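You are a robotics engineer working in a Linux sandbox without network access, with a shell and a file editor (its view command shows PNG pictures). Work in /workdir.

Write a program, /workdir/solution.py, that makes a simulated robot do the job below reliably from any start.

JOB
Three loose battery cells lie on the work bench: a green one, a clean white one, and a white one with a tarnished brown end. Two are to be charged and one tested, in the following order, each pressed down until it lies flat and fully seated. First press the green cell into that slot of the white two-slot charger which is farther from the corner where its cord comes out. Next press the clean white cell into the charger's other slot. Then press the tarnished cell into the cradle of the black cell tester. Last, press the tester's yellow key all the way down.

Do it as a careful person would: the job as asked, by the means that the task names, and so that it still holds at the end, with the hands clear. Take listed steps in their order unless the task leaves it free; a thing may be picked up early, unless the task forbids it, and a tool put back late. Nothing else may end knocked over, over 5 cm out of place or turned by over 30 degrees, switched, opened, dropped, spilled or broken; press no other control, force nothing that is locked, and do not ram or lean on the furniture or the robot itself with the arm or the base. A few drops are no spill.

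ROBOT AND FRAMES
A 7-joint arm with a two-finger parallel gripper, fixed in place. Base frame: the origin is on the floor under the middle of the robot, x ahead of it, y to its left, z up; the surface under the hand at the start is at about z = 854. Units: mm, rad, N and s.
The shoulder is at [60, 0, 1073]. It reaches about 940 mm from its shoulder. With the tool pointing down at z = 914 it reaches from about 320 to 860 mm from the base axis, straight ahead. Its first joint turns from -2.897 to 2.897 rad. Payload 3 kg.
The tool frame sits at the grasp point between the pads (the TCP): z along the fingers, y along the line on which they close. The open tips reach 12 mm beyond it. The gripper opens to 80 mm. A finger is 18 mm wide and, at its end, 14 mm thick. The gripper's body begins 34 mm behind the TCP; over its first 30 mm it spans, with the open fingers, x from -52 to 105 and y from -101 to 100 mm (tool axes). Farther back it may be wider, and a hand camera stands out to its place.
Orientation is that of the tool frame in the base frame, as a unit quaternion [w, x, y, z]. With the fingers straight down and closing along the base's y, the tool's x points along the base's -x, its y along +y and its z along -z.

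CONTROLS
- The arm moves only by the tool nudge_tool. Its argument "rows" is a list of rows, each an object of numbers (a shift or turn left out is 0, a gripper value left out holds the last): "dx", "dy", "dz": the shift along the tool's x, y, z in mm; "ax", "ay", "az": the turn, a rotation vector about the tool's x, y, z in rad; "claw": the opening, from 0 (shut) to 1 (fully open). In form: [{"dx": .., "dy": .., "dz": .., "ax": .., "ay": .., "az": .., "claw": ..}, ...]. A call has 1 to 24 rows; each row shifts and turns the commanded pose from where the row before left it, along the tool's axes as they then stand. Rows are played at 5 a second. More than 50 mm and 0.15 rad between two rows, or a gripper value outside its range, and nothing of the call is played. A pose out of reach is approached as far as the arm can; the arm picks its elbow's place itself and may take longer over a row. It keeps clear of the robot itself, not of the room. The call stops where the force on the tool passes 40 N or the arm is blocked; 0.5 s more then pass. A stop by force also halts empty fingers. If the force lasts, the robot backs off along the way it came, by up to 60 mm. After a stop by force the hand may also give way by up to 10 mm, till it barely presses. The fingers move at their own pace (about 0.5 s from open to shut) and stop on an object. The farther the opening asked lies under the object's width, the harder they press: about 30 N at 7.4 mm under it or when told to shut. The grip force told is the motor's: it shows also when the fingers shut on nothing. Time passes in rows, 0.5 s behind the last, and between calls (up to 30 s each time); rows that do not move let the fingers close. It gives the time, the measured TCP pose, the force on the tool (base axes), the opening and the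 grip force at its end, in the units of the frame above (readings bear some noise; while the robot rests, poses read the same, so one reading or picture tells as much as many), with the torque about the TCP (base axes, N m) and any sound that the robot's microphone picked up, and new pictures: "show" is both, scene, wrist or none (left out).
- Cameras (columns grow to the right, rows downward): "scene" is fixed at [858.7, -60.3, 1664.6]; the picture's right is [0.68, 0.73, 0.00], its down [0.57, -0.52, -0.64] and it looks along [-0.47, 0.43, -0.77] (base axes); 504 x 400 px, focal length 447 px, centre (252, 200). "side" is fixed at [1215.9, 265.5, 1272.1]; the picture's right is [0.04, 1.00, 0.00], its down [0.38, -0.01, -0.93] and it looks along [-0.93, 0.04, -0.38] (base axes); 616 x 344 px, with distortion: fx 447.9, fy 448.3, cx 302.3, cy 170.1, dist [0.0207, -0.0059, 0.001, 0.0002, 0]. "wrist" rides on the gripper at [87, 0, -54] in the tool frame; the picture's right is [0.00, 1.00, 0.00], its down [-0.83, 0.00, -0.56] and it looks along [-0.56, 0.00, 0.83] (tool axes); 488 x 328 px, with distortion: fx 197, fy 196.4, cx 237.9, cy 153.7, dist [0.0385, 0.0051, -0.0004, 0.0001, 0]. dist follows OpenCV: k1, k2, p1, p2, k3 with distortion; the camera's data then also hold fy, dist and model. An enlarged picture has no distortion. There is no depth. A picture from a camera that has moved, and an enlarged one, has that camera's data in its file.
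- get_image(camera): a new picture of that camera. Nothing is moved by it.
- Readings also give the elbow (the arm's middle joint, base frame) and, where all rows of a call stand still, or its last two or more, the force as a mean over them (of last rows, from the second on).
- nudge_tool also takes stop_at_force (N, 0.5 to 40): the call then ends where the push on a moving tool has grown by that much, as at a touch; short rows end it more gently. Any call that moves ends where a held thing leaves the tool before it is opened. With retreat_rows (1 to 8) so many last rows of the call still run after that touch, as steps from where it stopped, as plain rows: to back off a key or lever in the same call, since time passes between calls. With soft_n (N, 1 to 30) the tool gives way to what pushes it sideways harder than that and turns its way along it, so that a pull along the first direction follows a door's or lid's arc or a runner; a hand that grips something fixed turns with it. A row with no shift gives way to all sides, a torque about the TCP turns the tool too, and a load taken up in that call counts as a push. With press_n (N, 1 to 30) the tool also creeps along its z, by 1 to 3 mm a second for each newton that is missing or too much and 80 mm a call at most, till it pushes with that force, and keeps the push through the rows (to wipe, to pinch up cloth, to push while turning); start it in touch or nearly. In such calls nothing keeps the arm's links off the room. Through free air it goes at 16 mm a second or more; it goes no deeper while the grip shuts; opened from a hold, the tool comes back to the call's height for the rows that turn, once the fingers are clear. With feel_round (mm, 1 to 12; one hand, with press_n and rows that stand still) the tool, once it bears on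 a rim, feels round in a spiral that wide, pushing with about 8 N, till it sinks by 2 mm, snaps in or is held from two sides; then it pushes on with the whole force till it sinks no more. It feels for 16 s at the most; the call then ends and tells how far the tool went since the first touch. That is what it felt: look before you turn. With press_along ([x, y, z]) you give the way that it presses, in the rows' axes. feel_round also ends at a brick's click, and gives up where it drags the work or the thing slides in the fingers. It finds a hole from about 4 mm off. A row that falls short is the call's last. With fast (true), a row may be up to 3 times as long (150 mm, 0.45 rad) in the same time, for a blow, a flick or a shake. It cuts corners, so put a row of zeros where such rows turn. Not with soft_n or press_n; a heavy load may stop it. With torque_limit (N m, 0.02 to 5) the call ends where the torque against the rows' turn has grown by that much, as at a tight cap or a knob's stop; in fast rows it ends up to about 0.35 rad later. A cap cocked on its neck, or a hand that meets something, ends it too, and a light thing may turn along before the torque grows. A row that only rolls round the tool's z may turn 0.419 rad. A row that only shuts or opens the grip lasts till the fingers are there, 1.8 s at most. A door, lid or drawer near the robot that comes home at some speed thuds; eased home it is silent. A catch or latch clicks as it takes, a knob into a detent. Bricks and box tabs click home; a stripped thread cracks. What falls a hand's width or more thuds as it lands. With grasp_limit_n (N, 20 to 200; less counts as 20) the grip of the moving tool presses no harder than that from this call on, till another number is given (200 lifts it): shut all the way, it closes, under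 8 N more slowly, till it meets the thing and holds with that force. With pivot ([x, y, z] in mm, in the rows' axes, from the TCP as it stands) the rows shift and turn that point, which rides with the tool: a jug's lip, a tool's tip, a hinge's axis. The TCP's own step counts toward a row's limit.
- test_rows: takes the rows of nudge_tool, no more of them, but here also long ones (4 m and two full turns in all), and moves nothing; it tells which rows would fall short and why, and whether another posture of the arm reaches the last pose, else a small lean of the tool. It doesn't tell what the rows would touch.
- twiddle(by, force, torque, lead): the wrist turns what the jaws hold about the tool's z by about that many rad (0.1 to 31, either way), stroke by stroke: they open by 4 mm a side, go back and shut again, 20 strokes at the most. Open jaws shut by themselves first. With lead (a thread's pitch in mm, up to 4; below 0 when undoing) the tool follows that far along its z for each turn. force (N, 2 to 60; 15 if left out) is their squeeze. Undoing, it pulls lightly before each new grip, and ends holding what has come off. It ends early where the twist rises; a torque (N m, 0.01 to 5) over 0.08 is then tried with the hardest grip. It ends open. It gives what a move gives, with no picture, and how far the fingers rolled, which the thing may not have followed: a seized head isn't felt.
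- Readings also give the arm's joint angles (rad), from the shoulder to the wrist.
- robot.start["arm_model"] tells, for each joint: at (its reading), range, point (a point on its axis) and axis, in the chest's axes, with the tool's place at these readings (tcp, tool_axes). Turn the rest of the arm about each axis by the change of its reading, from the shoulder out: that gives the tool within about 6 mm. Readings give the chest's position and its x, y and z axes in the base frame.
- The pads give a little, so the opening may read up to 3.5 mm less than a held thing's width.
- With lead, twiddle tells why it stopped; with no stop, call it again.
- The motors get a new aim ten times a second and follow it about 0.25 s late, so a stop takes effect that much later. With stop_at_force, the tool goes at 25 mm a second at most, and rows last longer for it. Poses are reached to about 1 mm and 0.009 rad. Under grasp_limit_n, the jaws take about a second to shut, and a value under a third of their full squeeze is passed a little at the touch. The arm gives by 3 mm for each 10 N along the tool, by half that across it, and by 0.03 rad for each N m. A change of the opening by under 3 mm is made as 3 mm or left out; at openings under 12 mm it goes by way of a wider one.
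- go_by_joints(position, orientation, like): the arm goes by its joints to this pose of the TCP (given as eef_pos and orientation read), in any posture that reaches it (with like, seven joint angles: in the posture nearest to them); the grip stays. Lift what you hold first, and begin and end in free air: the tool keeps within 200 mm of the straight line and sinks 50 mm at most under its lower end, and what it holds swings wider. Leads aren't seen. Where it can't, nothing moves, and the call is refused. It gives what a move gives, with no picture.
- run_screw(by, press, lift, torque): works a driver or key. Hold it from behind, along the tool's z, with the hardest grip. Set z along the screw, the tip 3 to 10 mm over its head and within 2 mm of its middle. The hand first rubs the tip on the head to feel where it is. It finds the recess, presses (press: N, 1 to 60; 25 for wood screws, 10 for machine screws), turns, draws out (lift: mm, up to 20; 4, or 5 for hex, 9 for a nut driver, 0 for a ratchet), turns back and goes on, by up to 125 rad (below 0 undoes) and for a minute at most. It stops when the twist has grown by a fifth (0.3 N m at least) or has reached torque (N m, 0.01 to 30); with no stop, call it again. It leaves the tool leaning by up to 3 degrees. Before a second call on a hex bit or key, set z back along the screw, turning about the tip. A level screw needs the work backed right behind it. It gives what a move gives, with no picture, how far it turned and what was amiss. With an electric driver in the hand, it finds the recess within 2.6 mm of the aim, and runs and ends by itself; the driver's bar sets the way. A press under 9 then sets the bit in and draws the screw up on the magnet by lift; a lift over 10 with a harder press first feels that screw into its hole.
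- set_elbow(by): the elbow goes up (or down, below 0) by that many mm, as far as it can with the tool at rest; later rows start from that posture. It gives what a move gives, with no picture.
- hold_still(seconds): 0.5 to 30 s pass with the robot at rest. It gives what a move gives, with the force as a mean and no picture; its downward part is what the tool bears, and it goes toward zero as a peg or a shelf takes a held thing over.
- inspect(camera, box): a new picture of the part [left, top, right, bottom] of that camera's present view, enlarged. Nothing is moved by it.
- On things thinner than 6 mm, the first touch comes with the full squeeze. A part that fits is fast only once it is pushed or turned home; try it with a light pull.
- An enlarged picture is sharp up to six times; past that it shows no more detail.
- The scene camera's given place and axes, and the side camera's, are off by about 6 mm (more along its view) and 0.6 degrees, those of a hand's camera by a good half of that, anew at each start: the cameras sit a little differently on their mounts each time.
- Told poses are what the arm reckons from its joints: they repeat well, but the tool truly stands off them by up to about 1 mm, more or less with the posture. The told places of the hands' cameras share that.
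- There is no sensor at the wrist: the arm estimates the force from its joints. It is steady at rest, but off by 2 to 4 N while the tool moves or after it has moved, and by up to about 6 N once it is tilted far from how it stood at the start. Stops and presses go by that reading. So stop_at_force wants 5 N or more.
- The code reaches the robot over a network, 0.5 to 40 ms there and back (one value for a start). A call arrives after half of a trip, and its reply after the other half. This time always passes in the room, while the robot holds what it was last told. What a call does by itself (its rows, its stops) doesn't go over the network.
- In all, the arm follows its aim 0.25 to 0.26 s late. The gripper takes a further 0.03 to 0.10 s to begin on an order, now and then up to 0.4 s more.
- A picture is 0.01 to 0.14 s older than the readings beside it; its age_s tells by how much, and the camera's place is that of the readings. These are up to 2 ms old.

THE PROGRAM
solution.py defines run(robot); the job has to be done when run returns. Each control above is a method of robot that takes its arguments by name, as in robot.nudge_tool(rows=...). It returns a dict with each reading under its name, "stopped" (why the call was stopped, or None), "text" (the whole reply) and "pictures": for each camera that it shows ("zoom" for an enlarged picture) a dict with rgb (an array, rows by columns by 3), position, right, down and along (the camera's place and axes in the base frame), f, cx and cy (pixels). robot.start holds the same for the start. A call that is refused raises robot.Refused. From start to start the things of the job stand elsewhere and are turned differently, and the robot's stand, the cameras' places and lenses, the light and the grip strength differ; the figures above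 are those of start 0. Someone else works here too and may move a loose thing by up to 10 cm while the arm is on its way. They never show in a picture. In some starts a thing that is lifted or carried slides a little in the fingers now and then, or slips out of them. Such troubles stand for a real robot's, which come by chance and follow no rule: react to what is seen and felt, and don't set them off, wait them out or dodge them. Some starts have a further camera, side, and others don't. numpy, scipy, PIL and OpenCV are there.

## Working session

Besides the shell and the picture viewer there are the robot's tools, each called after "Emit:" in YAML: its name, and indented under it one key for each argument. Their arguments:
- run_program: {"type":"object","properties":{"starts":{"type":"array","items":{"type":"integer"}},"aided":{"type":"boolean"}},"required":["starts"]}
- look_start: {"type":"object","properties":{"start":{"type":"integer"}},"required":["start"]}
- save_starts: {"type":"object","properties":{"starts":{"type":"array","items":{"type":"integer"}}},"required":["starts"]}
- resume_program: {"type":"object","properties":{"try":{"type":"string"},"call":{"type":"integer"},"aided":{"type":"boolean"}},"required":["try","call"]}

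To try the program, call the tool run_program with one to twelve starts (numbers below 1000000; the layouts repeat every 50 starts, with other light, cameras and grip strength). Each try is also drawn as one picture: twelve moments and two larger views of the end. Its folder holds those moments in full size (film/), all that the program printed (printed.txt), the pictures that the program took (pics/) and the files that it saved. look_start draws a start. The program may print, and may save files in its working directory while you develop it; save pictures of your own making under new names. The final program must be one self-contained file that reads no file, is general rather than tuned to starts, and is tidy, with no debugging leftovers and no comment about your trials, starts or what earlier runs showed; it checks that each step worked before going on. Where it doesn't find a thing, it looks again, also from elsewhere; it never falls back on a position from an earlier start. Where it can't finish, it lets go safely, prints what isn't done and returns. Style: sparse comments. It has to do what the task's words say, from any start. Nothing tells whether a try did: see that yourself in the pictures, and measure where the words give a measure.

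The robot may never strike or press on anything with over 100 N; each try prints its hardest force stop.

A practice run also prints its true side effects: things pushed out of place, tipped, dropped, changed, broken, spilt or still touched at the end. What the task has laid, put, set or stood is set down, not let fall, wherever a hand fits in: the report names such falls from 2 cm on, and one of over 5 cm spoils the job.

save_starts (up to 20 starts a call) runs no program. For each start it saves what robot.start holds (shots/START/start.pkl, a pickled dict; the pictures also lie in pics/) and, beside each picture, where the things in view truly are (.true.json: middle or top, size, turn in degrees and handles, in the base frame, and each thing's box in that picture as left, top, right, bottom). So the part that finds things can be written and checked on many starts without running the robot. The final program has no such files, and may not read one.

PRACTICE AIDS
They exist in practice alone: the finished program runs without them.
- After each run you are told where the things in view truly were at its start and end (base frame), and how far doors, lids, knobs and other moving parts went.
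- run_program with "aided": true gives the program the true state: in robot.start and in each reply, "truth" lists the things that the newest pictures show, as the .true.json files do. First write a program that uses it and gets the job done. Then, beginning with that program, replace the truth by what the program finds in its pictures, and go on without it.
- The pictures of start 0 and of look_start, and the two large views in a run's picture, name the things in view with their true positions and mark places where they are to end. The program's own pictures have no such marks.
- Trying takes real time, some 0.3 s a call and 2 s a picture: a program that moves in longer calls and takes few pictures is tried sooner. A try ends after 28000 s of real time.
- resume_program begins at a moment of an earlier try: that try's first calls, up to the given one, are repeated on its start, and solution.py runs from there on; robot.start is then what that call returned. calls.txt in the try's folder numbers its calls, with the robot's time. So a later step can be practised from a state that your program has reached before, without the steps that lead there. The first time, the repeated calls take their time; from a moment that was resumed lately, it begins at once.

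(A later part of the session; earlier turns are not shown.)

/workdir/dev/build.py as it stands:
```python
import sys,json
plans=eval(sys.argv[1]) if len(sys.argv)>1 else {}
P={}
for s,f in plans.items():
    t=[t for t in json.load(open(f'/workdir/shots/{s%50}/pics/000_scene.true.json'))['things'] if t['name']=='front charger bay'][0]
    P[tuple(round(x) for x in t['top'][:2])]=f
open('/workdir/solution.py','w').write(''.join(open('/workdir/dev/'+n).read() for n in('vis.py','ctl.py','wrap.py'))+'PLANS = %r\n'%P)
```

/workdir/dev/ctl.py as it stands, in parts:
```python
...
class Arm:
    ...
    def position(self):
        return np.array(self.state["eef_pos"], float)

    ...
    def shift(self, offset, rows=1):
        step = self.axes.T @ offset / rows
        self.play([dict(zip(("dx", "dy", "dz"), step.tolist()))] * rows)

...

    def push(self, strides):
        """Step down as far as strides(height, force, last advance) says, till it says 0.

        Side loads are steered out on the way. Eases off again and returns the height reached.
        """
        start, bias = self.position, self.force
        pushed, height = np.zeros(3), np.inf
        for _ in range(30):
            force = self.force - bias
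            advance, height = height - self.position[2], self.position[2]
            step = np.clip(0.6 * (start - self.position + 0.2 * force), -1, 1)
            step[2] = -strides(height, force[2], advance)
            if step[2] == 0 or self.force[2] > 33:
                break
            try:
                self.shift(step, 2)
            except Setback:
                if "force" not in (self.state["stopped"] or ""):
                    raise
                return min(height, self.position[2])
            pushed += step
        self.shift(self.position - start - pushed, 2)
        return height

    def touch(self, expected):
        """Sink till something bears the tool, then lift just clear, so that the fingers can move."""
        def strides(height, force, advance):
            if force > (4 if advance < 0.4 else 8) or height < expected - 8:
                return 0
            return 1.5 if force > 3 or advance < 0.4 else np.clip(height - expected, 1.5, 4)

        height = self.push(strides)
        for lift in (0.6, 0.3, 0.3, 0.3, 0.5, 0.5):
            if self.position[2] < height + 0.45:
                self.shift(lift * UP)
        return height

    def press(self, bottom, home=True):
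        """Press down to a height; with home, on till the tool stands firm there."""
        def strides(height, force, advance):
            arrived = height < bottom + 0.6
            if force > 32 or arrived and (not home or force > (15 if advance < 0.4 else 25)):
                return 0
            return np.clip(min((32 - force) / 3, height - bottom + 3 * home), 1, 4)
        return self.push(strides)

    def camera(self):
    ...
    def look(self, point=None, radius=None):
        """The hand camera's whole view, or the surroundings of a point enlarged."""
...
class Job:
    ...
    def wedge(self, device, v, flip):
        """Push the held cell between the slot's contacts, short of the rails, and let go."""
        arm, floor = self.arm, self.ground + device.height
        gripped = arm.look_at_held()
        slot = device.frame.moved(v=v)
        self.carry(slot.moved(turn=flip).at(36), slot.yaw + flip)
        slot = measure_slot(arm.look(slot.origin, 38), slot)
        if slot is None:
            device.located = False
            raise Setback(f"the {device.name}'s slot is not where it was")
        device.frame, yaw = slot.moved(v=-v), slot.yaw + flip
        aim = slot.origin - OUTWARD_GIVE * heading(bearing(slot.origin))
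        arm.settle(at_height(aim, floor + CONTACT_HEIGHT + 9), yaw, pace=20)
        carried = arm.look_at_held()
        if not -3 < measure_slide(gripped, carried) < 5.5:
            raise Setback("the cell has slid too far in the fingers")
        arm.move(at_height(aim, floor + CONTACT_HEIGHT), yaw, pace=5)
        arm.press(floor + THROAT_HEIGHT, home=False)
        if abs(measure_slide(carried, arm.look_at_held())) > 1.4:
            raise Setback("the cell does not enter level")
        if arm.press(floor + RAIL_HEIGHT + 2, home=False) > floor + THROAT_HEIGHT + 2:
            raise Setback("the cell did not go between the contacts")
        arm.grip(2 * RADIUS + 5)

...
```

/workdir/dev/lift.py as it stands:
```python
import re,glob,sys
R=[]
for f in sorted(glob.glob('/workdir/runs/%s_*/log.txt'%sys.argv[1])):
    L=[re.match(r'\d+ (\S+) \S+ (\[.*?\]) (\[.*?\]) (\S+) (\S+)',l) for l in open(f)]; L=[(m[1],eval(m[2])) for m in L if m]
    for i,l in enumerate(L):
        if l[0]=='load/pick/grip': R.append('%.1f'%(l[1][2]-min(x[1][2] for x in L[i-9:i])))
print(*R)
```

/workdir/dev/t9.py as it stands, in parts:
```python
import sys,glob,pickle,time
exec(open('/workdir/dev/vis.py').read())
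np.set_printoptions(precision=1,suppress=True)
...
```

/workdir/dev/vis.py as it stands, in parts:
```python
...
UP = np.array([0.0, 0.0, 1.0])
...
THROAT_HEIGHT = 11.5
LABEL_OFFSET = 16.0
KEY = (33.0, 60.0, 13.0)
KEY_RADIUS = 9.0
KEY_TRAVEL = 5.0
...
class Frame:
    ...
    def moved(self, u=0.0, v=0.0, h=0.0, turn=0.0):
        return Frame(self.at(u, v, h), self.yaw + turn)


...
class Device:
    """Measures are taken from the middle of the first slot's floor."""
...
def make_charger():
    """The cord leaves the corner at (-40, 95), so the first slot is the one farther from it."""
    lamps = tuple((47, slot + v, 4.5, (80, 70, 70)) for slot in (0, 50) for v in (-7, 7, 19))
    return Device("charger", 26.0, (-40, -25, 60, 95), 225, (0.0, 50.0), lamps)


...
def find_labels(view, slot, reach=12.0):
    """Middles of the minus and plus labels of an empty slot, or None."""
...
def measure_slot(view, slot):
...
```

Emit:
run_program:
  starts: [9702,267509,442671]
  aided: true

```text
start 9702: the program ran to its end; ended at 260 s after 291 calls; force stops 0; side effects: none; picture: runs/024_start9702/film.png
truly, at the start (base frame, mm): rechargeable cell middle [133.0, 551.0, 859.0], turned -160.0 degrees; front charger bay top [405.0, 495.0, 878.0], turned -44.0 degrees; rechargeable cell middle [349.0, 212.0, 859.0], turned -49.0 degrees; back charger bay top [439.0, 531.0, 878.0], turned -44.0 degrees; tarnished cell middle [491.0, 277.0, 859.0], turned 139.0 degrees; tester cradle top [539.0, 332.0, 874.0], turned -44.0 degrees; cell tester test key middle [605.0, 353.0, 881.0], slid to -0.0 (shut 0.0, open 5.0); cell charger middle [436.0, 513.0, 874.0], turned -44.0 degrees; left work bench drawer middle [259.0, 381.0, 741.0], slid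 to 0.0 (shut 0.0, open 320.0); cell tester middle [567.0, 361.0, 872.0], turned -44.0 degrees
truly, at the end (base frame, mm): rechargeable cell middle [405.0, 495.0, 885.0], turned -43.0 degrees; front charger bay top [405.0, 494.0, 878.0], turned -44.0 degrees; rechargeable cell middle [439.0, 531.0, 885.0], turned -43.0 degrees; back charger bay top [439.0, 531.0, 878.0], turned -44.0 degrees; tarnished cell middle [540.0, 332.0, 881.0], turned -44.0 degrees; tester cradle top [539.0, 332.0, 874.0], turned -44.0 degrees; cell tester test key middle [605.0, 352.0, 881.0], slid to -0.0 (shut 0.0, open 5.0); cell tester middle [567.0, 361.0, 872.0], turned -44.0 degrees; stick lighter middle [698.0, 180.0, 863.0], turned -44.0 degrees; stick lighter trigger middle [680.0, 197.0, 881.0], slid to -0.0 (shut 0.0, open 5.0); candle snuffer middle [756.0, 236.0, 868.0], turned -44.0 degrees; cell tray middle [683.0, 526.0, 860.0], turned -44.0 degrees; cell charger middle [436.0, 513.0, 874.0], turned -44.0 degrees; wind-up lamp crank middle [881.0, 270.0, 908.0], turned to -0.0 degrees (shut 0.0, open 360.0); lantern door middle [773.0, 615.0, 943.0], turned to 0.0 degrees (shut 0.0, open 120.0); wind-up lamp middle [956.0, 349.0, 995.0], turned -44.0 degrees
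truly, parts that move: cell tester test key slides from 0 (shut) to 5 (open) mm: -0 at the start, -0 to 5 on the way, -0 at the end; left work bench drawer slides from 0 (shut) to 320 (open) mm: 0 at the start, 0 to 0 on the way, 0 at the end; lantern door turns from 0 (shut) to 120 (open) degrees: 0 at the start, 0 to 0 on the way, 0 at the end; lantern door turns from 0 (shut) to 120 (open) degrees: 0 at the start, 0 to 0 on the way, 0 at the end; stick lighter trigger slides from 0 (shut) to 5 (open) mm: -0 at the start, -0 to -0 on the way, -0 at the end; wind-up lamp crank turns from 0 (shut) to 360 (open) degrees: -0 at the start, -0 to -0 on the way, -0 at the end; lantern door turns from 0 (shut) to 120 (open) degrees: 0 at the start, 0 to 0 on the way, 0 at the end; middle work bench drawer slides from 0 (shut) to 320 (open) mm: 0 at the start, 0 to 0 on the way, 0 at the end

start 267509: the program ran to its end; ended at 509 s after 487 calls; force stops 0; side effects: none; picture: runs/024_start267509/film.png
truly, at the start (base frame, mm): rechargeable cell middle [506.0, 352.0, 860.0], turned 143.0 degrees; front charger bay top [495.0, 461.0, 879.0], turned -44.0 degrees; rechargeable cell middle [478.0, 287.0, 860.0], turned 12.0 degrees; back charger bay top [530.0, 497.0, 879.0], turned -44.0 degrees; tarnished cell middle [566.0, 164.0, 860.0], turned 60.0 degrees; tester cradle top [629.0, 297.0, 875.0], turned -44.0 degrees; cell tester test key middle [694.0, 317.0, 882.0], slid to -0.0 (shut 0.0, open 5.0); cell charger middle [527.0, 479.0, 875.0], turned -44.0 degrees; cell tester middle [657.0, 326.0, 873.0], turned -44.0 degrees; left work bench drawer middle [348.0, 347.0, 742.0], slid to 0.0 (shut 0.0, open 320.0)
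truly, at the end (base frame, mm): rechargeable cell middle [529.0, 499.0, 886.0], turned -45.0 degrees; front charger bay top [494.0, 464.0, 879.0], turned -45.0 degrees; rechargeable cell middle [491.0, 342.0, 860.0], turned 128.0 degrees; back charger bay top [529.0, 499.0, 879.0], turned -45.0 degrees; tarnished cell middle [566.0, 164.0, 860.0], turned 60.0 degrees; tester cradle top [629.0, 297.0, 875.0], turned -44.0 degrees; cell tester test key middle [694.0, 317.0, 882.0], slid to -0.0 (shut 0.0, open 5.0); cell charger middle [525.0, 481.0, 875.0], turned -45.0 degrees; cell tester middle [657.0, 326.0, 873.0], turned -44.0 degrees; left work bench drawer middle [348.0, 347.0, 742.0], slid to 0.0 (shut 0.0, open 320.0); stick lighter middle [787.0, 144.0, 864.0], turned -44.0 degrees; cell tray middle [774.0, 491.0, 861.0], turned -44.0 degrees; cell charger cord middle [481.0, 683.0, 868.0]; candle snuffer middle [845.0, 200.0, 869.0], turned -44.0 degrees; lantern door middle [741.0, 697.0, 944.0], turned to 0.0 degrees (shut 0.0, open 120.0)
truly, parts that move: cell tester test key slides from 0 (shut) to 5 (open) mm: -0 at the start, -0 to -0 on the way, -0 at the end; left work bench drawer slides from 0 (shut) to 320 (open) mm: 0 at the start, 0 to 0 on the way, 0 at the end; lantern door turns from 0 (shut) to 120 (open) degrees: 0 at the start, 0 to 0 on the way, 0 at the end; lantern door turns from 0 (shut) to 120 (open) degrees: 0 at the start, 0 to 0 on the way, 0 at the end; stick lighter trigger slides from 0 (shut) to 5 (open) mm: -0 at the start, -0 to -0 on the way, -0 at the end; wind-up lamp crank turns from 0 (shut) to 360 (open) degrees: -0 at the start, -0 to -0 on the way, -0 at the end; lantern door turns from 0 (shut) to 120 (open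) degrees: 0 at the start, 0 to 0 on the way, 0 at the end

start 442671: the program ran to its end; ended at 236 s after 261 calls; force stops 1, the hardest at 40 N; side effects: none; picture: runs/024_start442671/film.png
truly, at the start (base frame, mm): rechargeable cell middle [53.0, 612.0, 850.0], turned -22.0 degrees; front charger bay top [80.0, 714.0, 869.0], turned -6.0 degrees; rechargeable cell middle [145.0, 425.0, 850.0], turned -8.0 degrees; back charger bay top [85.0, 763.0, 869.0], turned -6.0 degrees; tarnished cell middle [334.0, 435.0, 850.0], turned 52.0 degrees; tester cradle top [287.0, 668.0, 865.0], turned -6.0 degrees; cell tester test key middle [326.0, 725.0, 872.0], slid to -0.0 (shut 0.0, open 5.0); cell charger middle [94.0, 747.0, 865.0], turned -6.0 degrees; left work bench drawer middle [36.0, 534.0, 732.0], slid to 0.0 (shut 0.0, open 320.0); cell tester middle [291.0, 708.0, 863.0], turned -6.0 degrees; cell charger cord middle [-68.0, 878.0, 858.0]
truly, at the end (base frame, mm): rechargeable cell middle [80.0, 713.0, 876.0], turned -6.0 degrees; front charger bay top [80.0, 714.0, 869.0], turned -6.0 degrees; rechargeable cell middle [85.0, 764.0, 876.0], turned -5.0 degrees; back charger bay top [85.0, 763.0, 869.0], turned -6.0 degrees; tarnished cell middle [287.0, 669.0, 872.0], turned -6.0 degrees; tester cradle top [287.0, 669.0, 865.0], turned -6.0 degrees; cell tester test key middle [326.0, 725.0, 872.0], slid to -0.0 (shut 0.0, open 5.0); cell tester middle [291.0, 708.0, 863.0], turned -6.0 degrees; stick lighter middle [506.0, 647.0, 854.0], turned -6.0 degrees; stick lighter trigger middle [481.0, 649.0, 872.0], slid to -0.0 (shut 0.0, open 5.0); candle snuffer middle [517.0, 726.0, 859.0], turned -6.0 degrees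; cell tray middle [281.0, 910.0, 851.0], turned -6.0 degrees; cell charger middle [94.0, 747.0, 865.0], turned -6.0 degrees; wind-up lamp crank middle [594.0, 830.0, 898.0], turned to -0.0 degrees (shut 0.0, open 360.0); lantern door middle [296.0, 1035.0, 934.0], turned to 0.0 degrees (shut 0.0, open 120.0); wind-up lamp middle [605.0, 938.0, 985.0], turned -6.0 degrees
truly, parts that move: cell tester test key slides from 0 (shut) to 5 (open) mm: -0 at the start, -0 to 5 on the way, -0 at the end; left work bench drawer slides from 0 (shut) to 320 (open) mm: 0 at the start, 0 to 0 on the way, 0 at the end; lantern door turns from 0 (shut) to 120 (open) degrees: 0 at the start, 0 to 0 on the way, 0 at the end; lantern door turns from 0 (shut) to 120 (open) degrees: 0 at the start, 0 to 0 on the way, 0 at the end; stick lighter trigger slides from 0 (shut) to 5 (open) mm: -0 at the start, -0 to -0 on the way, -0 at the end; wind-up lamp crank turns from 0 (shut) to 360 (open) degrees: -0 at the start, -0 to -0 on the way, -0 at the end; lantern door turns from 0 (shut) to 120 (open) degrees: 0 at the start, 0 to 0 on the way, 0 at the end; middle work bench drawer slides from 0 (shut) to 320 (open) mm: 0 at the start, 0 to 0 on the way, 0 at the end
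```

```bash
cd /workdir && python3 dev/sum.py 024 | cut -c1-220 | uniq | head -40; grep -B9 -A5 "passed its limit" runs/024_start442671/log.txt | cut -c1-250 | head -30
```

```text
9702  |864.5(4) h0.5,6.4 37.6(1) 33.9(12) 39.7(15)v1.4 |864.6(8) |865.5(9) |864.4(8) h-0.8,6. 38.0(1) 33.9(12) 39.7(21)v0. |864.3(6) h-1.,5.9 34.0(4) 30.2(9) 35.8(18)v0. 30.0(18) 
     slides [0.2, -0.0, -0.2, -0.1, -0.7, 0.0] ['END [([878.0, 892.0], 1), ([878.0, 892.0], 1), ([874.0, 888.0], 1)]']
     INJ ('stale', 40, -70, 0, 0.4)
     Setback: the green cell has moved
     INJ ('device', -30, -45, 0, 0.1)
     Setback: the charger's slot is not where it was
     INJ ('stale', -8, 3, 0, 0)
     Setback: the tarnished cell has moved
267509  |865.2(6) h-0.3,5.8 37.3(0) 33.9(7) 39.7(18)v0. |865.4(7) |867.4(8) |865.3(5) |866.1(5) |865.4(6) |869.0(5) |865.1(7) |866.6(6) |865.1(7) |869.3(5) |865.1(7) |867.4(8) |865.4(5) |866.4(5) |865.3(7) |868.2(9) |865
     slides [1.8, 0.1] ['END [([879.0, 893.0], 0), ([908.0, 922.0], 0), ([853.0, 867.0], 0)]']
     INJ ('device', 3, 48, 0, 0.0)
     INJ ('stale', 60, 0, 0, 0)
     Setback: the white cell has moved
     Setback: the charger's slot is not where it was
     Not done: seat the clean white cell, seat the tarnished cell, press the tester's key
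442671  |855.0(7) h0.3,5.8 37.7(0) 33.8(9) 39.4(16)v0. |854.9(3) h0.6,5.8 37.9(3) 34.2(11) 39.4(19)v1. 39.6(15)v1. |854.8(7) h-1.1,5.7 34.0(2) 30.5(13) 35.6(15)v1. 29.8(18) 
     slides [-0.1, -0.0, -0.2, 0.2, 0.2, -0.0] ['END [([869.0, 883.0], 1), ([869.0, 883.0], 0), ([865.0, 879.0], 1)]']
     Setback: stopped in row 2: the force on the tool passed its limit at 40 N (the readings ar
138 load/seat/grip 122.1 [84.5, 762.4, 908.5] [0.4, -1.4, 1.2] 0.0 26.2 cell [ 0.6 -0.8 25.5] t0 slot [85.0, 763.0] c[0. 0.] t[-0.4 -0.6] 
139 load/seat/press/push/shift 123.0 [84.3, 762.5, 904.6] [-1.5, 0.1, 0.5] 0.0 25.6 cell [ 0.8 -0.7 21.6] t0 slot [85.0, 763.0] c[0. 0.] t[-0.6 -0.6] 
140 load/seat/press/push/shift 123.9 [84.5, 762.4, 901.8] [-0.9, 0.0, 4.3] 0.0 25.5 cell [ 0.6 -0.7 18.8] t0 slot [85.0, 763.0] c[0. 0.] t[-0.4 -0.6] 
141 load/seat/press/push/shift 124.8 [84.5, 762.6, 901.5] [-1.0, -1.8, 10.1] 0.0 25.6 cell [ 0.6 -0.5 18.5] t1 slot [85.0, 763.0] c[0. 0.] t[-0.5 -0.5] 
142 load/seat/press/push/shift 125.8 [83.7, 763.1, 897.8] [1.9, -1.2, 9.8] 0.0 26.2 cell [ 1.3 -0.1 18.8] t2 slot [85.0, 763.0] c[0. 0.] t[-1.3 -0. ] 
143 load/seat/press/push/shift 126.7 [84.0, 762.8, 894.4] [-2.4, 0.8, 8.6] 0.0 25.3 cell [ 0.9 -0.3 18.4] t2 slot [85.0, 763.0] c[0. 0.] t[-1.  -0.3] 
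144 load/seat/press/push/shift 127.6 [84.0, 762.8, 894.4] [-2.3, -0.6, 12.2] 0.0 26.0 cell [ 0.9 -0.3 18.4] t2 slot [85.0, 763.0] c[0. 0.] t[-1.  -0.3] 
145 load/seat/press/push/shift 128.5 [84.0, 762.8, 894.4] [-2.5, -2.2, 15.4] 0.0 25.8 cell [ 0.9 -0.2 18.4] t2 slot [85.0, 763.0] c[0. 0.] t[-1.  -0.3] 
146 load/seat/press/push/shift 129.4 [84.0, 762.9, 894.3] [-2.4, -4.2, 19.9] 0.0 26.1 cell [ 1.  -0.1 18.3] t2 slot [85.0, 763.0] c[0. 0.] t[-1.  -0.2] 
147 load/seat/press/push/shift 130.5 [83.9, 763.0, 894.6] [-1.7, -1.7, 1.0] 0.0 0.1 cell [ 1.  -1.2 18.6] t1 slot [85.0, 763.0] c[-0.1  1. ] t[-1.1 -0.1] !! ['stopped in row 2: the force on the tool passed its limit at 40 N (the readings are from aft
Setback: stopped in row 2: the force on the tool passed its limit at 40 N (the readings are from after the stop); the commanded pose is now the measured one
148 load/find_cell/search_bench/hover/rise/shift 131.5 [84.2, 762.8, 914.8] [-0.3, -0.7, 0.5] 0.0 0.2 cell [ 0.6 -1.4 38.8] t1 slot [85.0, 763.0] c[-0.1  1. ] t[-0.8 -0.3] 
149 test every row is in reach
150 load/find_cell/search_bench/hover/move 133.0 [16.7, 763.2, 1012.6] [-1.6, 1.2, -0.5] 79.5 0.1  
151 load/find_cell/search_bench/look 134.0 [16.4, 763.4, 1012.9] [-1.1, 0.8, 0.3] 79.5 0.0  
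  > spot_cells [(0.363100528717041, F(53.9 693.0 849.8 @160)), (0.1639622449874878, F(87.9 689.0 849.8 @160)), (0.08152157813310623, F(107.9 733.0 849.8 @10)), (0.07560885697603226, F(59.9 737.0 849.8 @10))]
```

```bash
cd /workdir && python3 - <<'E'
p='dev/ctl.py'; s=open(p).read()
a=s.index('    def push(self, strides):'); b=s.index('    def touch(self')
s=s[:a]+'''    def push(self, strides, lift):
        """Step down as far as strides(height, force, last advance) says, till it says 0.

        Side loads are steered out on the way. Backs off by lift and returns the height reached.
        """
        start, bias = self.position, self.force
        pushed, height = np.zeros(3), np.inf
        try:
            for _ in range(30):
                force = self.force - bias
                advance, height = height - self.position[2], self.position[2]
                step = np.clip(0.6 * (start - self.position + 0.2 * force), -1, 1)
                step[2] = -strides(height, force[2], advance)
                if step[2] == 0 or self.force[2] > 33:
                    break
                self.shift(step, 2)
                pushed += step
            self.shift(self.position - start - pushed + lift * UP, 3)
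        except Setback:
            if "force" not in (self.state["stopped"] or ""):
                raise
        return min(height, self.position[2])

'''+s[b:]
s=s.replace('''        height = self.push(strides)
        for lift in (0.6, 0.3, 0.3, 0.3, 0.5, 0.5):''','''        height = self.push(strides, 0.5)
        for lift in (0.3, 0.3, 0.3, 0.5, 0.5):''')
s=s.replace('''1, 4)
        return self.push(strides)''','''1, 4)

        return self.push(strides, 4 * home)''')
s=s.replace('''        slot = measure_slot(arm.look(slot.origin, 38), slot)
        if slot is None:
''','''        view = arm.look(slot.origin, 46)
        slot = measure_slot(view, slot)
        if slot is None or find_labels(view, slot.moved(v=-SLOT_PITCH), 2.0):
''')
open(p,'w').write(s)
p='dev/vis.py'; s=open(p).read()
s=s.replace('''LABEL_OFFSET = 16.0
''','''LABEL_OFFSET = 16.0
SLOT_PITCH = 50.0
''')
s=s.replace('''    lamps = tuple((47, slot + v, 4.5, (80, 70, 70)) for slot in (0, 50) for v in (-7, 7, 19))
    return Device("charger", 26.0, (-40, -25, 60, 95), 225, (0.0, 50.0), lamps)''','''    slots = (0.0, SLOT_PITCH)
    lamps = tuple((47, slot + v, 4.5, (80, 70, 70)) for slot in slots for v in (-7, 7, 19))
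    return Device("charger", 26.0, (-40, -25, 60, 95), 225, slots, lamps)''')
open(p,'w').write(s)
E
python3 dev/build.py "{9:[('device',3,48,0,0.0),('stale',60,0,0,0),('device',20,-80,0,-0.3)],5:[('device',-4,55,0,0.05),('drop','carry',0.6),('drop','carry',0.9)]}"
```

```text
(no output)
```

Emit:
run_program:
  starts: [267509,398105,35]
  aided: true

```text
start 267509: the program ran to its end; ended at 314 s after 324 calls; force stops 0; side effects: none; picture: runs/025_start267509/film.png
truly, at the start (base frame, mm): rechargeable cell middle [506.0, 352.0, 860.0], turned 143.0 degrees; front charger bay top [495.0, 461.0, 879.0], turned -44.0 degrees; rechargeable cell middle [478.0, 287.0, 860.0], turned 12.0 degrees; back charger bay top [530.0, 497.0, 879.0], turned -44.0 degrees; tarnished cell middle [566.0, 164.0, 860.0], turned 60.0 degrees; tester cradle top [629.0, 297.0, 875.0], turned -44.0 degrees; cell tester test key middle [694.0, 317.0, 882.0], slid to -0.0 (shut 0.0, open 5.0); cell charger middle [527.0, 479.0, 875.0], turned -44.0 degrees; cell tester middle [657.0, 326.0, 873.0], turned -44.0 degrees; left work bench drawer middle [348.0, 347.0, 742.0], slid to 0.0 (shut 0.0, open 320.0)
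truly, at the end (base frame, mm): rechargeable cell middle [488.0, 473.0, 886.0], turned -48.0 degrees; front charger bay top [488.0, 473.0, 879.0], turned -48.0 degrees; rechargeable cell middle [526.0, 506.0, 886.0], turned -48.0 degrees; back charger bay top [525.0, 506.0, 879.0], turned -48.0 degrees; tarnished cell middle [630.0, 297.0, 882.0], turned -44.0 degrees; tester cradle top [629.0, 297.0, 875.0], turned -44.0 degrees; cell tester test key middle [695.0, 317.0, 882.0], slid to -0.0 (shut 0.0, open 5.0); cell tester middle [657.0, 326.0, 873.0], turned -44.0 degrees; stick lighter middle [787.0, 144.0, 864.0], turned -44.0 degrees; stick lighter trigger middle [769.0, 162.0, 882.0], slid to -0.0 (shut 0.0, open 5.0); candle snuffer middle [845.0, 200.0, 869.0], turned -44.0 degrees; cell tray middle [774.0, 491.0, 861.0], turned -44.0 degrees; cell charger middle [521.0, 489.0, 875.0], turned -48.0 degrees; wind-up lamp crank middle [970.0, 233.0, 908.0], turned to -0.0 degrees (shut 0.0, open 360.0); wind-up lamp middle [1046.0, 312.0, 995.0], turned -44.0 degrees; lantern door middle [741.0, 697.0, 944.0], turned to 0.0 degrees (shut 0.0, open 120.0)
truly, parts that move: cell tester test key slides from 0 (shut) to 5 (open) mm: -0 at the start, -0 to 5 on the way, -0 at the end; left work bench drawer slides from 0 (shut) to 320 (open) mm: 0 at the start, 0 to 0 on the way, 0 at the end; lantern door turns from 0 (shut) to 120 (open) degrees: 0 at the start, 0 to 0 on the way, 0 at the end; lantern door turns from 0 (shut) to 120 (open) degrees: 0 at the start, 0 to 0 on the way, 0 at the end; stick lighter trigger slides from 0 (shut) to 5 (open) mm: -0 at the start, -0 to -0 on the way, -0 at the end; wind-up lamp crank turns from 0 (shut) to 360 (open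) degrees: -0 at the start, -0 to -0 on the way, -0 at the end; lantern door turns from 0 (shut) to 120 (open) degrees: 0 at the start, 0 to 0 on the way, 0 at the end; middle work bench drawer slides from 0 (shut) to 320 (open) mm: 0 at the start, 0 to 0 on the way, 0 at the end

start 398105: the program ran to its end; ended at 223 s after 238 calls; force stops 2, the hardest at 72 N; side effects: none; picture: runs/025_start398105/film.png
truly, at the start (base frame, mm): rechargeable cell middle [472.0, 230.0, 849.0], turned 172.0 degrees; front charger bay top [647.0, 31.0, 868.0], turned -88.0 degrees; rechargeable cell middle [397.0, 113.0, 849.0], turned 8.0 degrees; back charger bay top [697.0, 33.0, 868.0], turned -88.0 degrees; tarnished cell middle [456.0, -194.0, 849.0], turned -95.0 degrees; tester cradle top [631.0, -180.0, 864.0], turned -88.0 degrees; cell tester test key middle [692.0, -210.0, 871.0], slid to -0.0 (shut 0.0, open 5.0); cell charger middle [682.0, 22.0, 864.0], turned -88.0 degrees; cell tester middle [671.0, -178.0, 862.0], turned -88.0 degrees
truly, at the end (base frame, mm): rechargeable cell middle [647.0, 31.0, 875.0], turned -88.0 degrees; front charger bay top [646.0, 31.0, 868.0], turned -88.0 degrees; rechargeable cell middle [697.0, 34.0, 875.0], turned -88.0 degrees; back charger bay top [696.0, 34.0, 868.0], turned -88.0 degrees; tarnished cell middle [631.0, -179.0, 871.0], turned -87.0 degrees; tester cradle top [631.0, -179.0, 864.0], turned -88.0 degrees; cell tester test key middle [692.0, -210.0, 871.0], slid to -0.0 (shut 0.0, open 5.0); cell tester middle [670.0, -178.0, 862.0], turned -88.0 degrees; stick lighter middle [640.0, -400.0, 853.0], turned -88.0 degrees; stick lighter trigger middle [639.0, -375.0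, 871.0], slid to -0.0 (shut 0.0, open 5.0); candle snuffer middle [720.0, -400.0, 858.0], turned -88.0 degrees; cell tray middle [869.0, -140.0, 850.0], turned -88.0 degrees; cell charger middle [682.0, 23.0, 864.0], turned -88.0 degrees; wind-up lamp crank middle [833.0, -462.0, 897.0], turned to -0.0 degrees (shut 0.0, open 360.0); lantern door middle [995.0, -138.0, 933.0], turned to 0.0 degrees (shut 0.0, open 120.0); wind-up lamp middle [943.0, -457.0, 984.0], turned -88.0 degrees
truly, parts that move: cell tester test key slides from 0 (shut) to 5 (open) mm: -0 at the start, -0 to 5 on the way, -0 at the end; lantern door turns from 0 (shut) to 120 (open) degrees: 0 at the start, 0 to 0 on the way, 0 at the end; lantern door turns from 0 (shut) to 120 (open) degrees: 0 at the start, 0 to 0 on the way, 0 at the end; left work bench drawer slides from 0 (shut) to 320 (open) mm: 0 at the start, 0 to 0 on the way, 0 at the end; stick lighter trigger slides from 0 (shut) to 5 (open) mm: -0 at the start, -0 to -0 on the way, -0 at the end; wind-up lamp crank turns from 0 (shut) to 360 (open) degrees: -0 at the start, -0 to -0 on the way, -0 at the end; middle work bench drawer slides from 0 (shut) to 320 (open) mm: 0 at the start, 0 to 0 on the way, 0 at the end; lantern door turns from 0 (shut) to 120 (open) degrees: 0 at the start, 0 to 0 on the way, 0 at the end

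start 35: the program ran to its end; ended at 219 s after 218 calls; force stops 0; side effects: none; picture: runs/025_start35/film.png
truly, at the start (base frame, mm): rechargeable cell middle [392.0, -207.0, 851.0], turned 145.0 degrees; front charger bay top [513.0, -406.0, 870.0], turned -132.0 degrees; rechargeable cell middle [231.0, -306.0, 851.0], turned -93.0 degrees; back charger bay top [550.0, -439.0, 870.0], turned -132.0 degrees; tarnished cell middle [227.0, -554.0, 851.0], turned 15.0 degrees; tester cradle top [354.0, -545.0, 866.0], turned -132.0 degrees; cell tester test key middle [376.0, -609.0, 873.0], slid to -0.0 (shut 0.0, open 5.0); stick lighter trigger middle [223.0, -689.0, 873.0], slid to -0.0 (shut 0.0, open 5.0); middle work bench drawer middle [55.0, -639.0, 733.0], slid to 0.0 (shut 0.0, open 320.0); stick lighter middle [207.0, -708.0, 855.0], turned -132.0 degrees; walnut middle [120.0, -869.0, 864.0], turned 138.0 degrees; walnut middle [86.0, -905.0, 864.0], turned 33.0 degrees; candle snuffer middle [264.0, -764.0, 860.0], turned -132.0 degrees
truly, at the end (base frame, mm): rechargeable cell middle [514.0, -405.0, 877.0], turned -132.0 degrees; front charger bay top [514.0, -405.0, 870.0], turned -132.0 degrees; rechargeable cell middle [551.0, -439.0, 877.0], turned -132.0 degrees; back charger bay top [551.0, -439.0, 870.0], turned -132.0 degrees; tarnished cell middle [355.0, -543.0, 873.0], turned -132.0 degrees; tester cradle top [355.0, -543.0, 866.0], turned -132.0 degrees; cell tester test key middle [377.0, -607.0, 873.0], slid to -0.0 (shut 0.0, open 5.0); cell tester middle [385.0, -570.0, 864.0], turned -132.0 degrees; stick lighter middle [207.0, -708.0, 855.0], turned -132.0 degrees; stick lighter trigger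 middle [223.0, -689.0, 873.0], slid to -0.0 (shut 0.0, open 5.0); candle snuffer middle [264.0, -764.0, 860.0], turned -132.0 degrees; cell tray middle [552.0, -683.0, 852.0], turned -132.0 degrees; cell charger middle [533.0, -436.0, 866.0], turned -132.0 degrees; wind-up lamp crank middle [301.0, -888.0, 900.0], turned to -0.0 degrees (shut 0.0, open 360.0); lantern door middle [643.0, -770.0, 935.0], turned to 0.0 degrees (shut 0.0, open 120.0); wind-up lamp middle [382.0, -961.0, 987.0], turned -132.0 degrees
truly, parts that move: cell tester test key slides from 0 (shut) to 5 (open) mm: -0 at the start, -0 to 5 on the way, -0 at the end; stick lighter trigger slides from 0 (shut) to 5 (open) mm: -0 at the start, -0 to -0 on the way, -0 at the end; middle work bench drawer slides from 0 (shut) to 320 (open) mm: 0 at the start, 0 to 0 on the way, 0 at the end; lantern door turns from 0 (shut) to 120 (open) degrees: 0 at the start, 0 to 0 on the way, 0 at the end; lantern door turns from 0 (shut) to 120 (open) degrees: 0 at the start, 0 to 0 on the way, 0 at the end; left work bench drawer slides from 0 (shut) to 320 (open) mm: 0 at the start, 0 to 0 on the way, 0 at the end; wind-up lamp crank turns from 0 (shut) to 360 (open) degrees: -0 at the start, -0 to -0 on the way, -0 at the end; lantern door turns from 0 (shut) to 120 (open) degrees: 0 at the start, 0 to 0 on the way, 0 at the end
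```

```bash
cd /workdir && python3 dev/sum.py 025 | cut -c1-260 | uniq | head -40; python3 dev/lift.py 025
```

```text
35  |856.8(6) h-0.7,6.4 37.6(1) 33.8(7) 39.7(18)v-0.7 |857.0(6) h0.3,6.7 37.7(1) 34.1(12) 39.4(22)v0. |856.8(8) h0.3,6.2 34.0(2) 30.3(15) 35.8(23)v0. 29.7(19) 
     slides [-0.6, 0.1, 0.3, -0.3, 0.3, -0.5] ['END [([870.0, 884.0], 0), ([870.0, 884.0], 0), ([866.0, 880.0], 0)]']
267509  |865.4(7) |867.6(4) |865.2(7) h0.3,5.9 37.8(0) 34.2(9) 39.6(15)v0. |865.3(5) h-0.6,7.6 37.5(12) 33.5(12) 39.5(19)v0.7 |865.0(7) |867.9(9) |865.3(7) h-1.4,7.4 33.2(6) 29.6(6) 35.7(13)v0.7 29.7(20) 
     slides [0.0, 0.3, 1.3, -0.3, 0.5, -0.1] ['END [([879.0, 893.0], 2), ([879.0, 893.0], 1), ([875.0, 889.0], 1)]']
     INJ ('device', 3, 48, 0, 0.0)
     Setback: the charger's slot is not where it was
     INJ ('stale', 60, 0, 0, 0)
     Setback: the white cell has moved
     INJ ('device', 20, -80, 0, -0.3)
     Setback: the tester's slot is not where it was
398105  |853.9(9) h0.2,5.6 37.7(1) 33.8(11) 39.8(23)v0. |854.3(0) h-0.4,9.2 37.5(13) 34.0(12) 39.3(22)v1. |853.8(8) h0.1,6.6 33.9(4) 30.2(10) 35.9(17)v0. 29.9(15) 
     slides [-0.3, -0.1, 2.4, -0.6, -0.2, -0.0] ['END [([868.0, 882.0], 0), ([868.0, 881.0], 0), ([864.0, 878.0], 1)]']
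0.9 0.9 0.9 1.4 1.0 0.8 0.9 0.9 1.1 1.0 1.4
```

```bash
cd /workdir && grep -n -B8 -A4 "passed its limit" runs/025_start398105/log.txt | cut -c1-260 | head -90; wc -l dev/vis.py dev/ctl.py
```

```text
118-115 load/pick/move 105.6 [397.4, 113.0, 914.7] [-0.1, 0.8, 0.6] 79.9 0.2 cell [ 0.7 -0.1 65.7] t0 
119-116 load/pick/look 106.6 [397.7, 113.0, 914.5] [0.0, 0.8, 0.7] 79.9 0.1 cell [ 0.8 -0.  65.5] t0 
120-  > spot_cells [(0.661691427230835, F(396.6 112.9 849.2 @10))]
121-  > spot_cells [(0.25979292392730713, F(397.4 113.7 849.2 @10))]
122-  > lies_still True
123-118 load/pick/settle/move 107.8 [396.9, 114.1, 891.8] [-0.3, 0.1, 0.4] 21.1 0.0 cell [ 0.1 -1.1 42.8] t0 
124-119 load/pick/settle/move 108.5 [397.0, 114.2, 892.0] [-0.1, 0.1, 0.4] 21.1 0.1 cell [ 0.2 -1.2 43. ] t0 
125-120 load/pick/approach 110.4 [397.4, 114.3, 858.0] [1.2, 0.3, 0.7] 21.1 0.1 cell [ 0.6 -1.2  9. ] t0 
126:121 load/pick/touch/push/shift 111.5 [397.1, 113.4, 854.3] [-0.3, 0.9, 0.9] 21.1 0.1 cell [ 0.2 -0.4  5.3] t0 !! ['stopped in row 2: the force on the tool passed its limit at 72 N (the readings are from after the stop); the commanded pose is now the measur
127-122 load/pick/touch/shift 112.2 [397.2, 113.4, 854.1] [-0.5, 0.8, 0.7] 21.1 0.0 cell [ 0.3 -0.4  5.1] t0 
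128-123 load/pick/touch/shift 113.0 [397.3, 113.4, 854.1] [-0.6, 0.8, 0.7] 21.1 0.1 cell [ 0.4 -0.4  5.1] t0 
129-124 load/pick/touch/shift 113.7 [396.9, 113.5, 855.2] [-0.3, 0.8, 0.2] 21.1 0.0 cell [-0.  -0.5  6.2] t0 
130-125 load/pick/grip 114.8 [397.0, 113.4, 855.1] [-0.4, 0.8, 0.1] 13.0 44.9 cell [-0.1  0.6  6.1] t0 
--
217-212 load/seat/settle/move 199.0 [630.2, -180.0, 904.1] [-0.3, 0.0, 1.0] 19.0 0.1 cell [-1.1  0.2 26.1] t0 slot [630.0, -179.0] c[0. 0.] t[1.  0.2] 
218-213 load/seat/grip 200.1 [630.1, -179.9, 904.2] [-0.5, 0.1, 1.1] 0.0 34.8 cell [-1.   0.1 26.2] t0 slot [630.0, -179.0] c[0. 0.] t[0.9 0.1] 
219-214 load/seat/press/push/shift 201.1 [630.0, -179.5, 900.3] [-0.4, 0.2, 1.7] 0.0 34.4 cell [-0.5  0.1 22.3] t0 slot [630.0, -179.0] c[0. 0.] t[ 0.5 -0. ] 
220-215 load/seat/press/push/shift 202.0 [630.8, -179.9, 896.9] [-0.1, -0.2, 3.6] 0.0 34.5 cell [-1.   0.8 18.9] t0 slot [630.0, -179.0] c[0. 0.] t[0.9 0.8] 
221-216 load/seat/press/push/shift 202.9 [630.5, -180.0, 896.0] [-0.6, 0.1, 10.0] 0.0 34.8 cell [-1.1  0.6 19. ] t1 slot [630.0, -179.0] c[0. 0.] t[1.  0.5] 
222-217 load/seat/press/push/shift 203.8 [630.7, -179.9, 892.6] [-0.8, 0.5, 10.2] 0.0 34.8 cell [-1.   0.8 18.6] t2 slot [630.0, -179.0] c[0. 0.] t[0.9 0.7] 
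223-218 load/seat/press/push/shift 204.8 [630.9, -180.1, 889.8] [-1.1, 0.6, 12.0] 0.0 34.8 cell [-1.2  0.  18.8] t2 slot [630.0, -179.0] c[0. 1.] t[1.1 0.9] 
224-219 load/seat/press/push/shift 205.7 [630.9, -180.1, 889.7] [-0.3, 0.5, 17.1] 0.0 34.8 cell [-1.2  0.  18.7] t2 slot [630.0, -179.0] c[0. 1.] t[1.1 0.9] 
225:220 load/seat/press/push/shift 206.6 [630.7, -179.8, 889.8] [0.8, 0.4, 1.0] 0.0 0.1 cell [-0.9  0.9 18.8] t1 slot [630.0, -179.0] c[0. 0.] t[0.8 0.7] !! ['stopped in row 3: the force on the tool passed its limit at 40 N (the readings are from after the sto
226-221 load/hover/rise/shift 207.6 [630.5, -179.2, 913.7] [0.0, 1.3, -1.8] 0.0 0.1 cell [-0.3  0.9 42.7] t1 slot [630.0, -179.0] c[0. 0.] t[0.2 0.5] 
227-222 test every row is in reach
228-223 load/hover/move 208.9 [627.6, -118.3, 957.0] [1.5, 1.3, -0.5] 79.9 0.0 cell [46.9 -0.  94.2] t1 
229-224 load/look 209.9 [627.7, -118.6, 956.8] [1.5, 1.2, -0.6] 79.9 0.0 cell [46.9  0.1 93.9] t1 
  465 dev/vis.py
  584 dev/ctl.py
 1049 total
```

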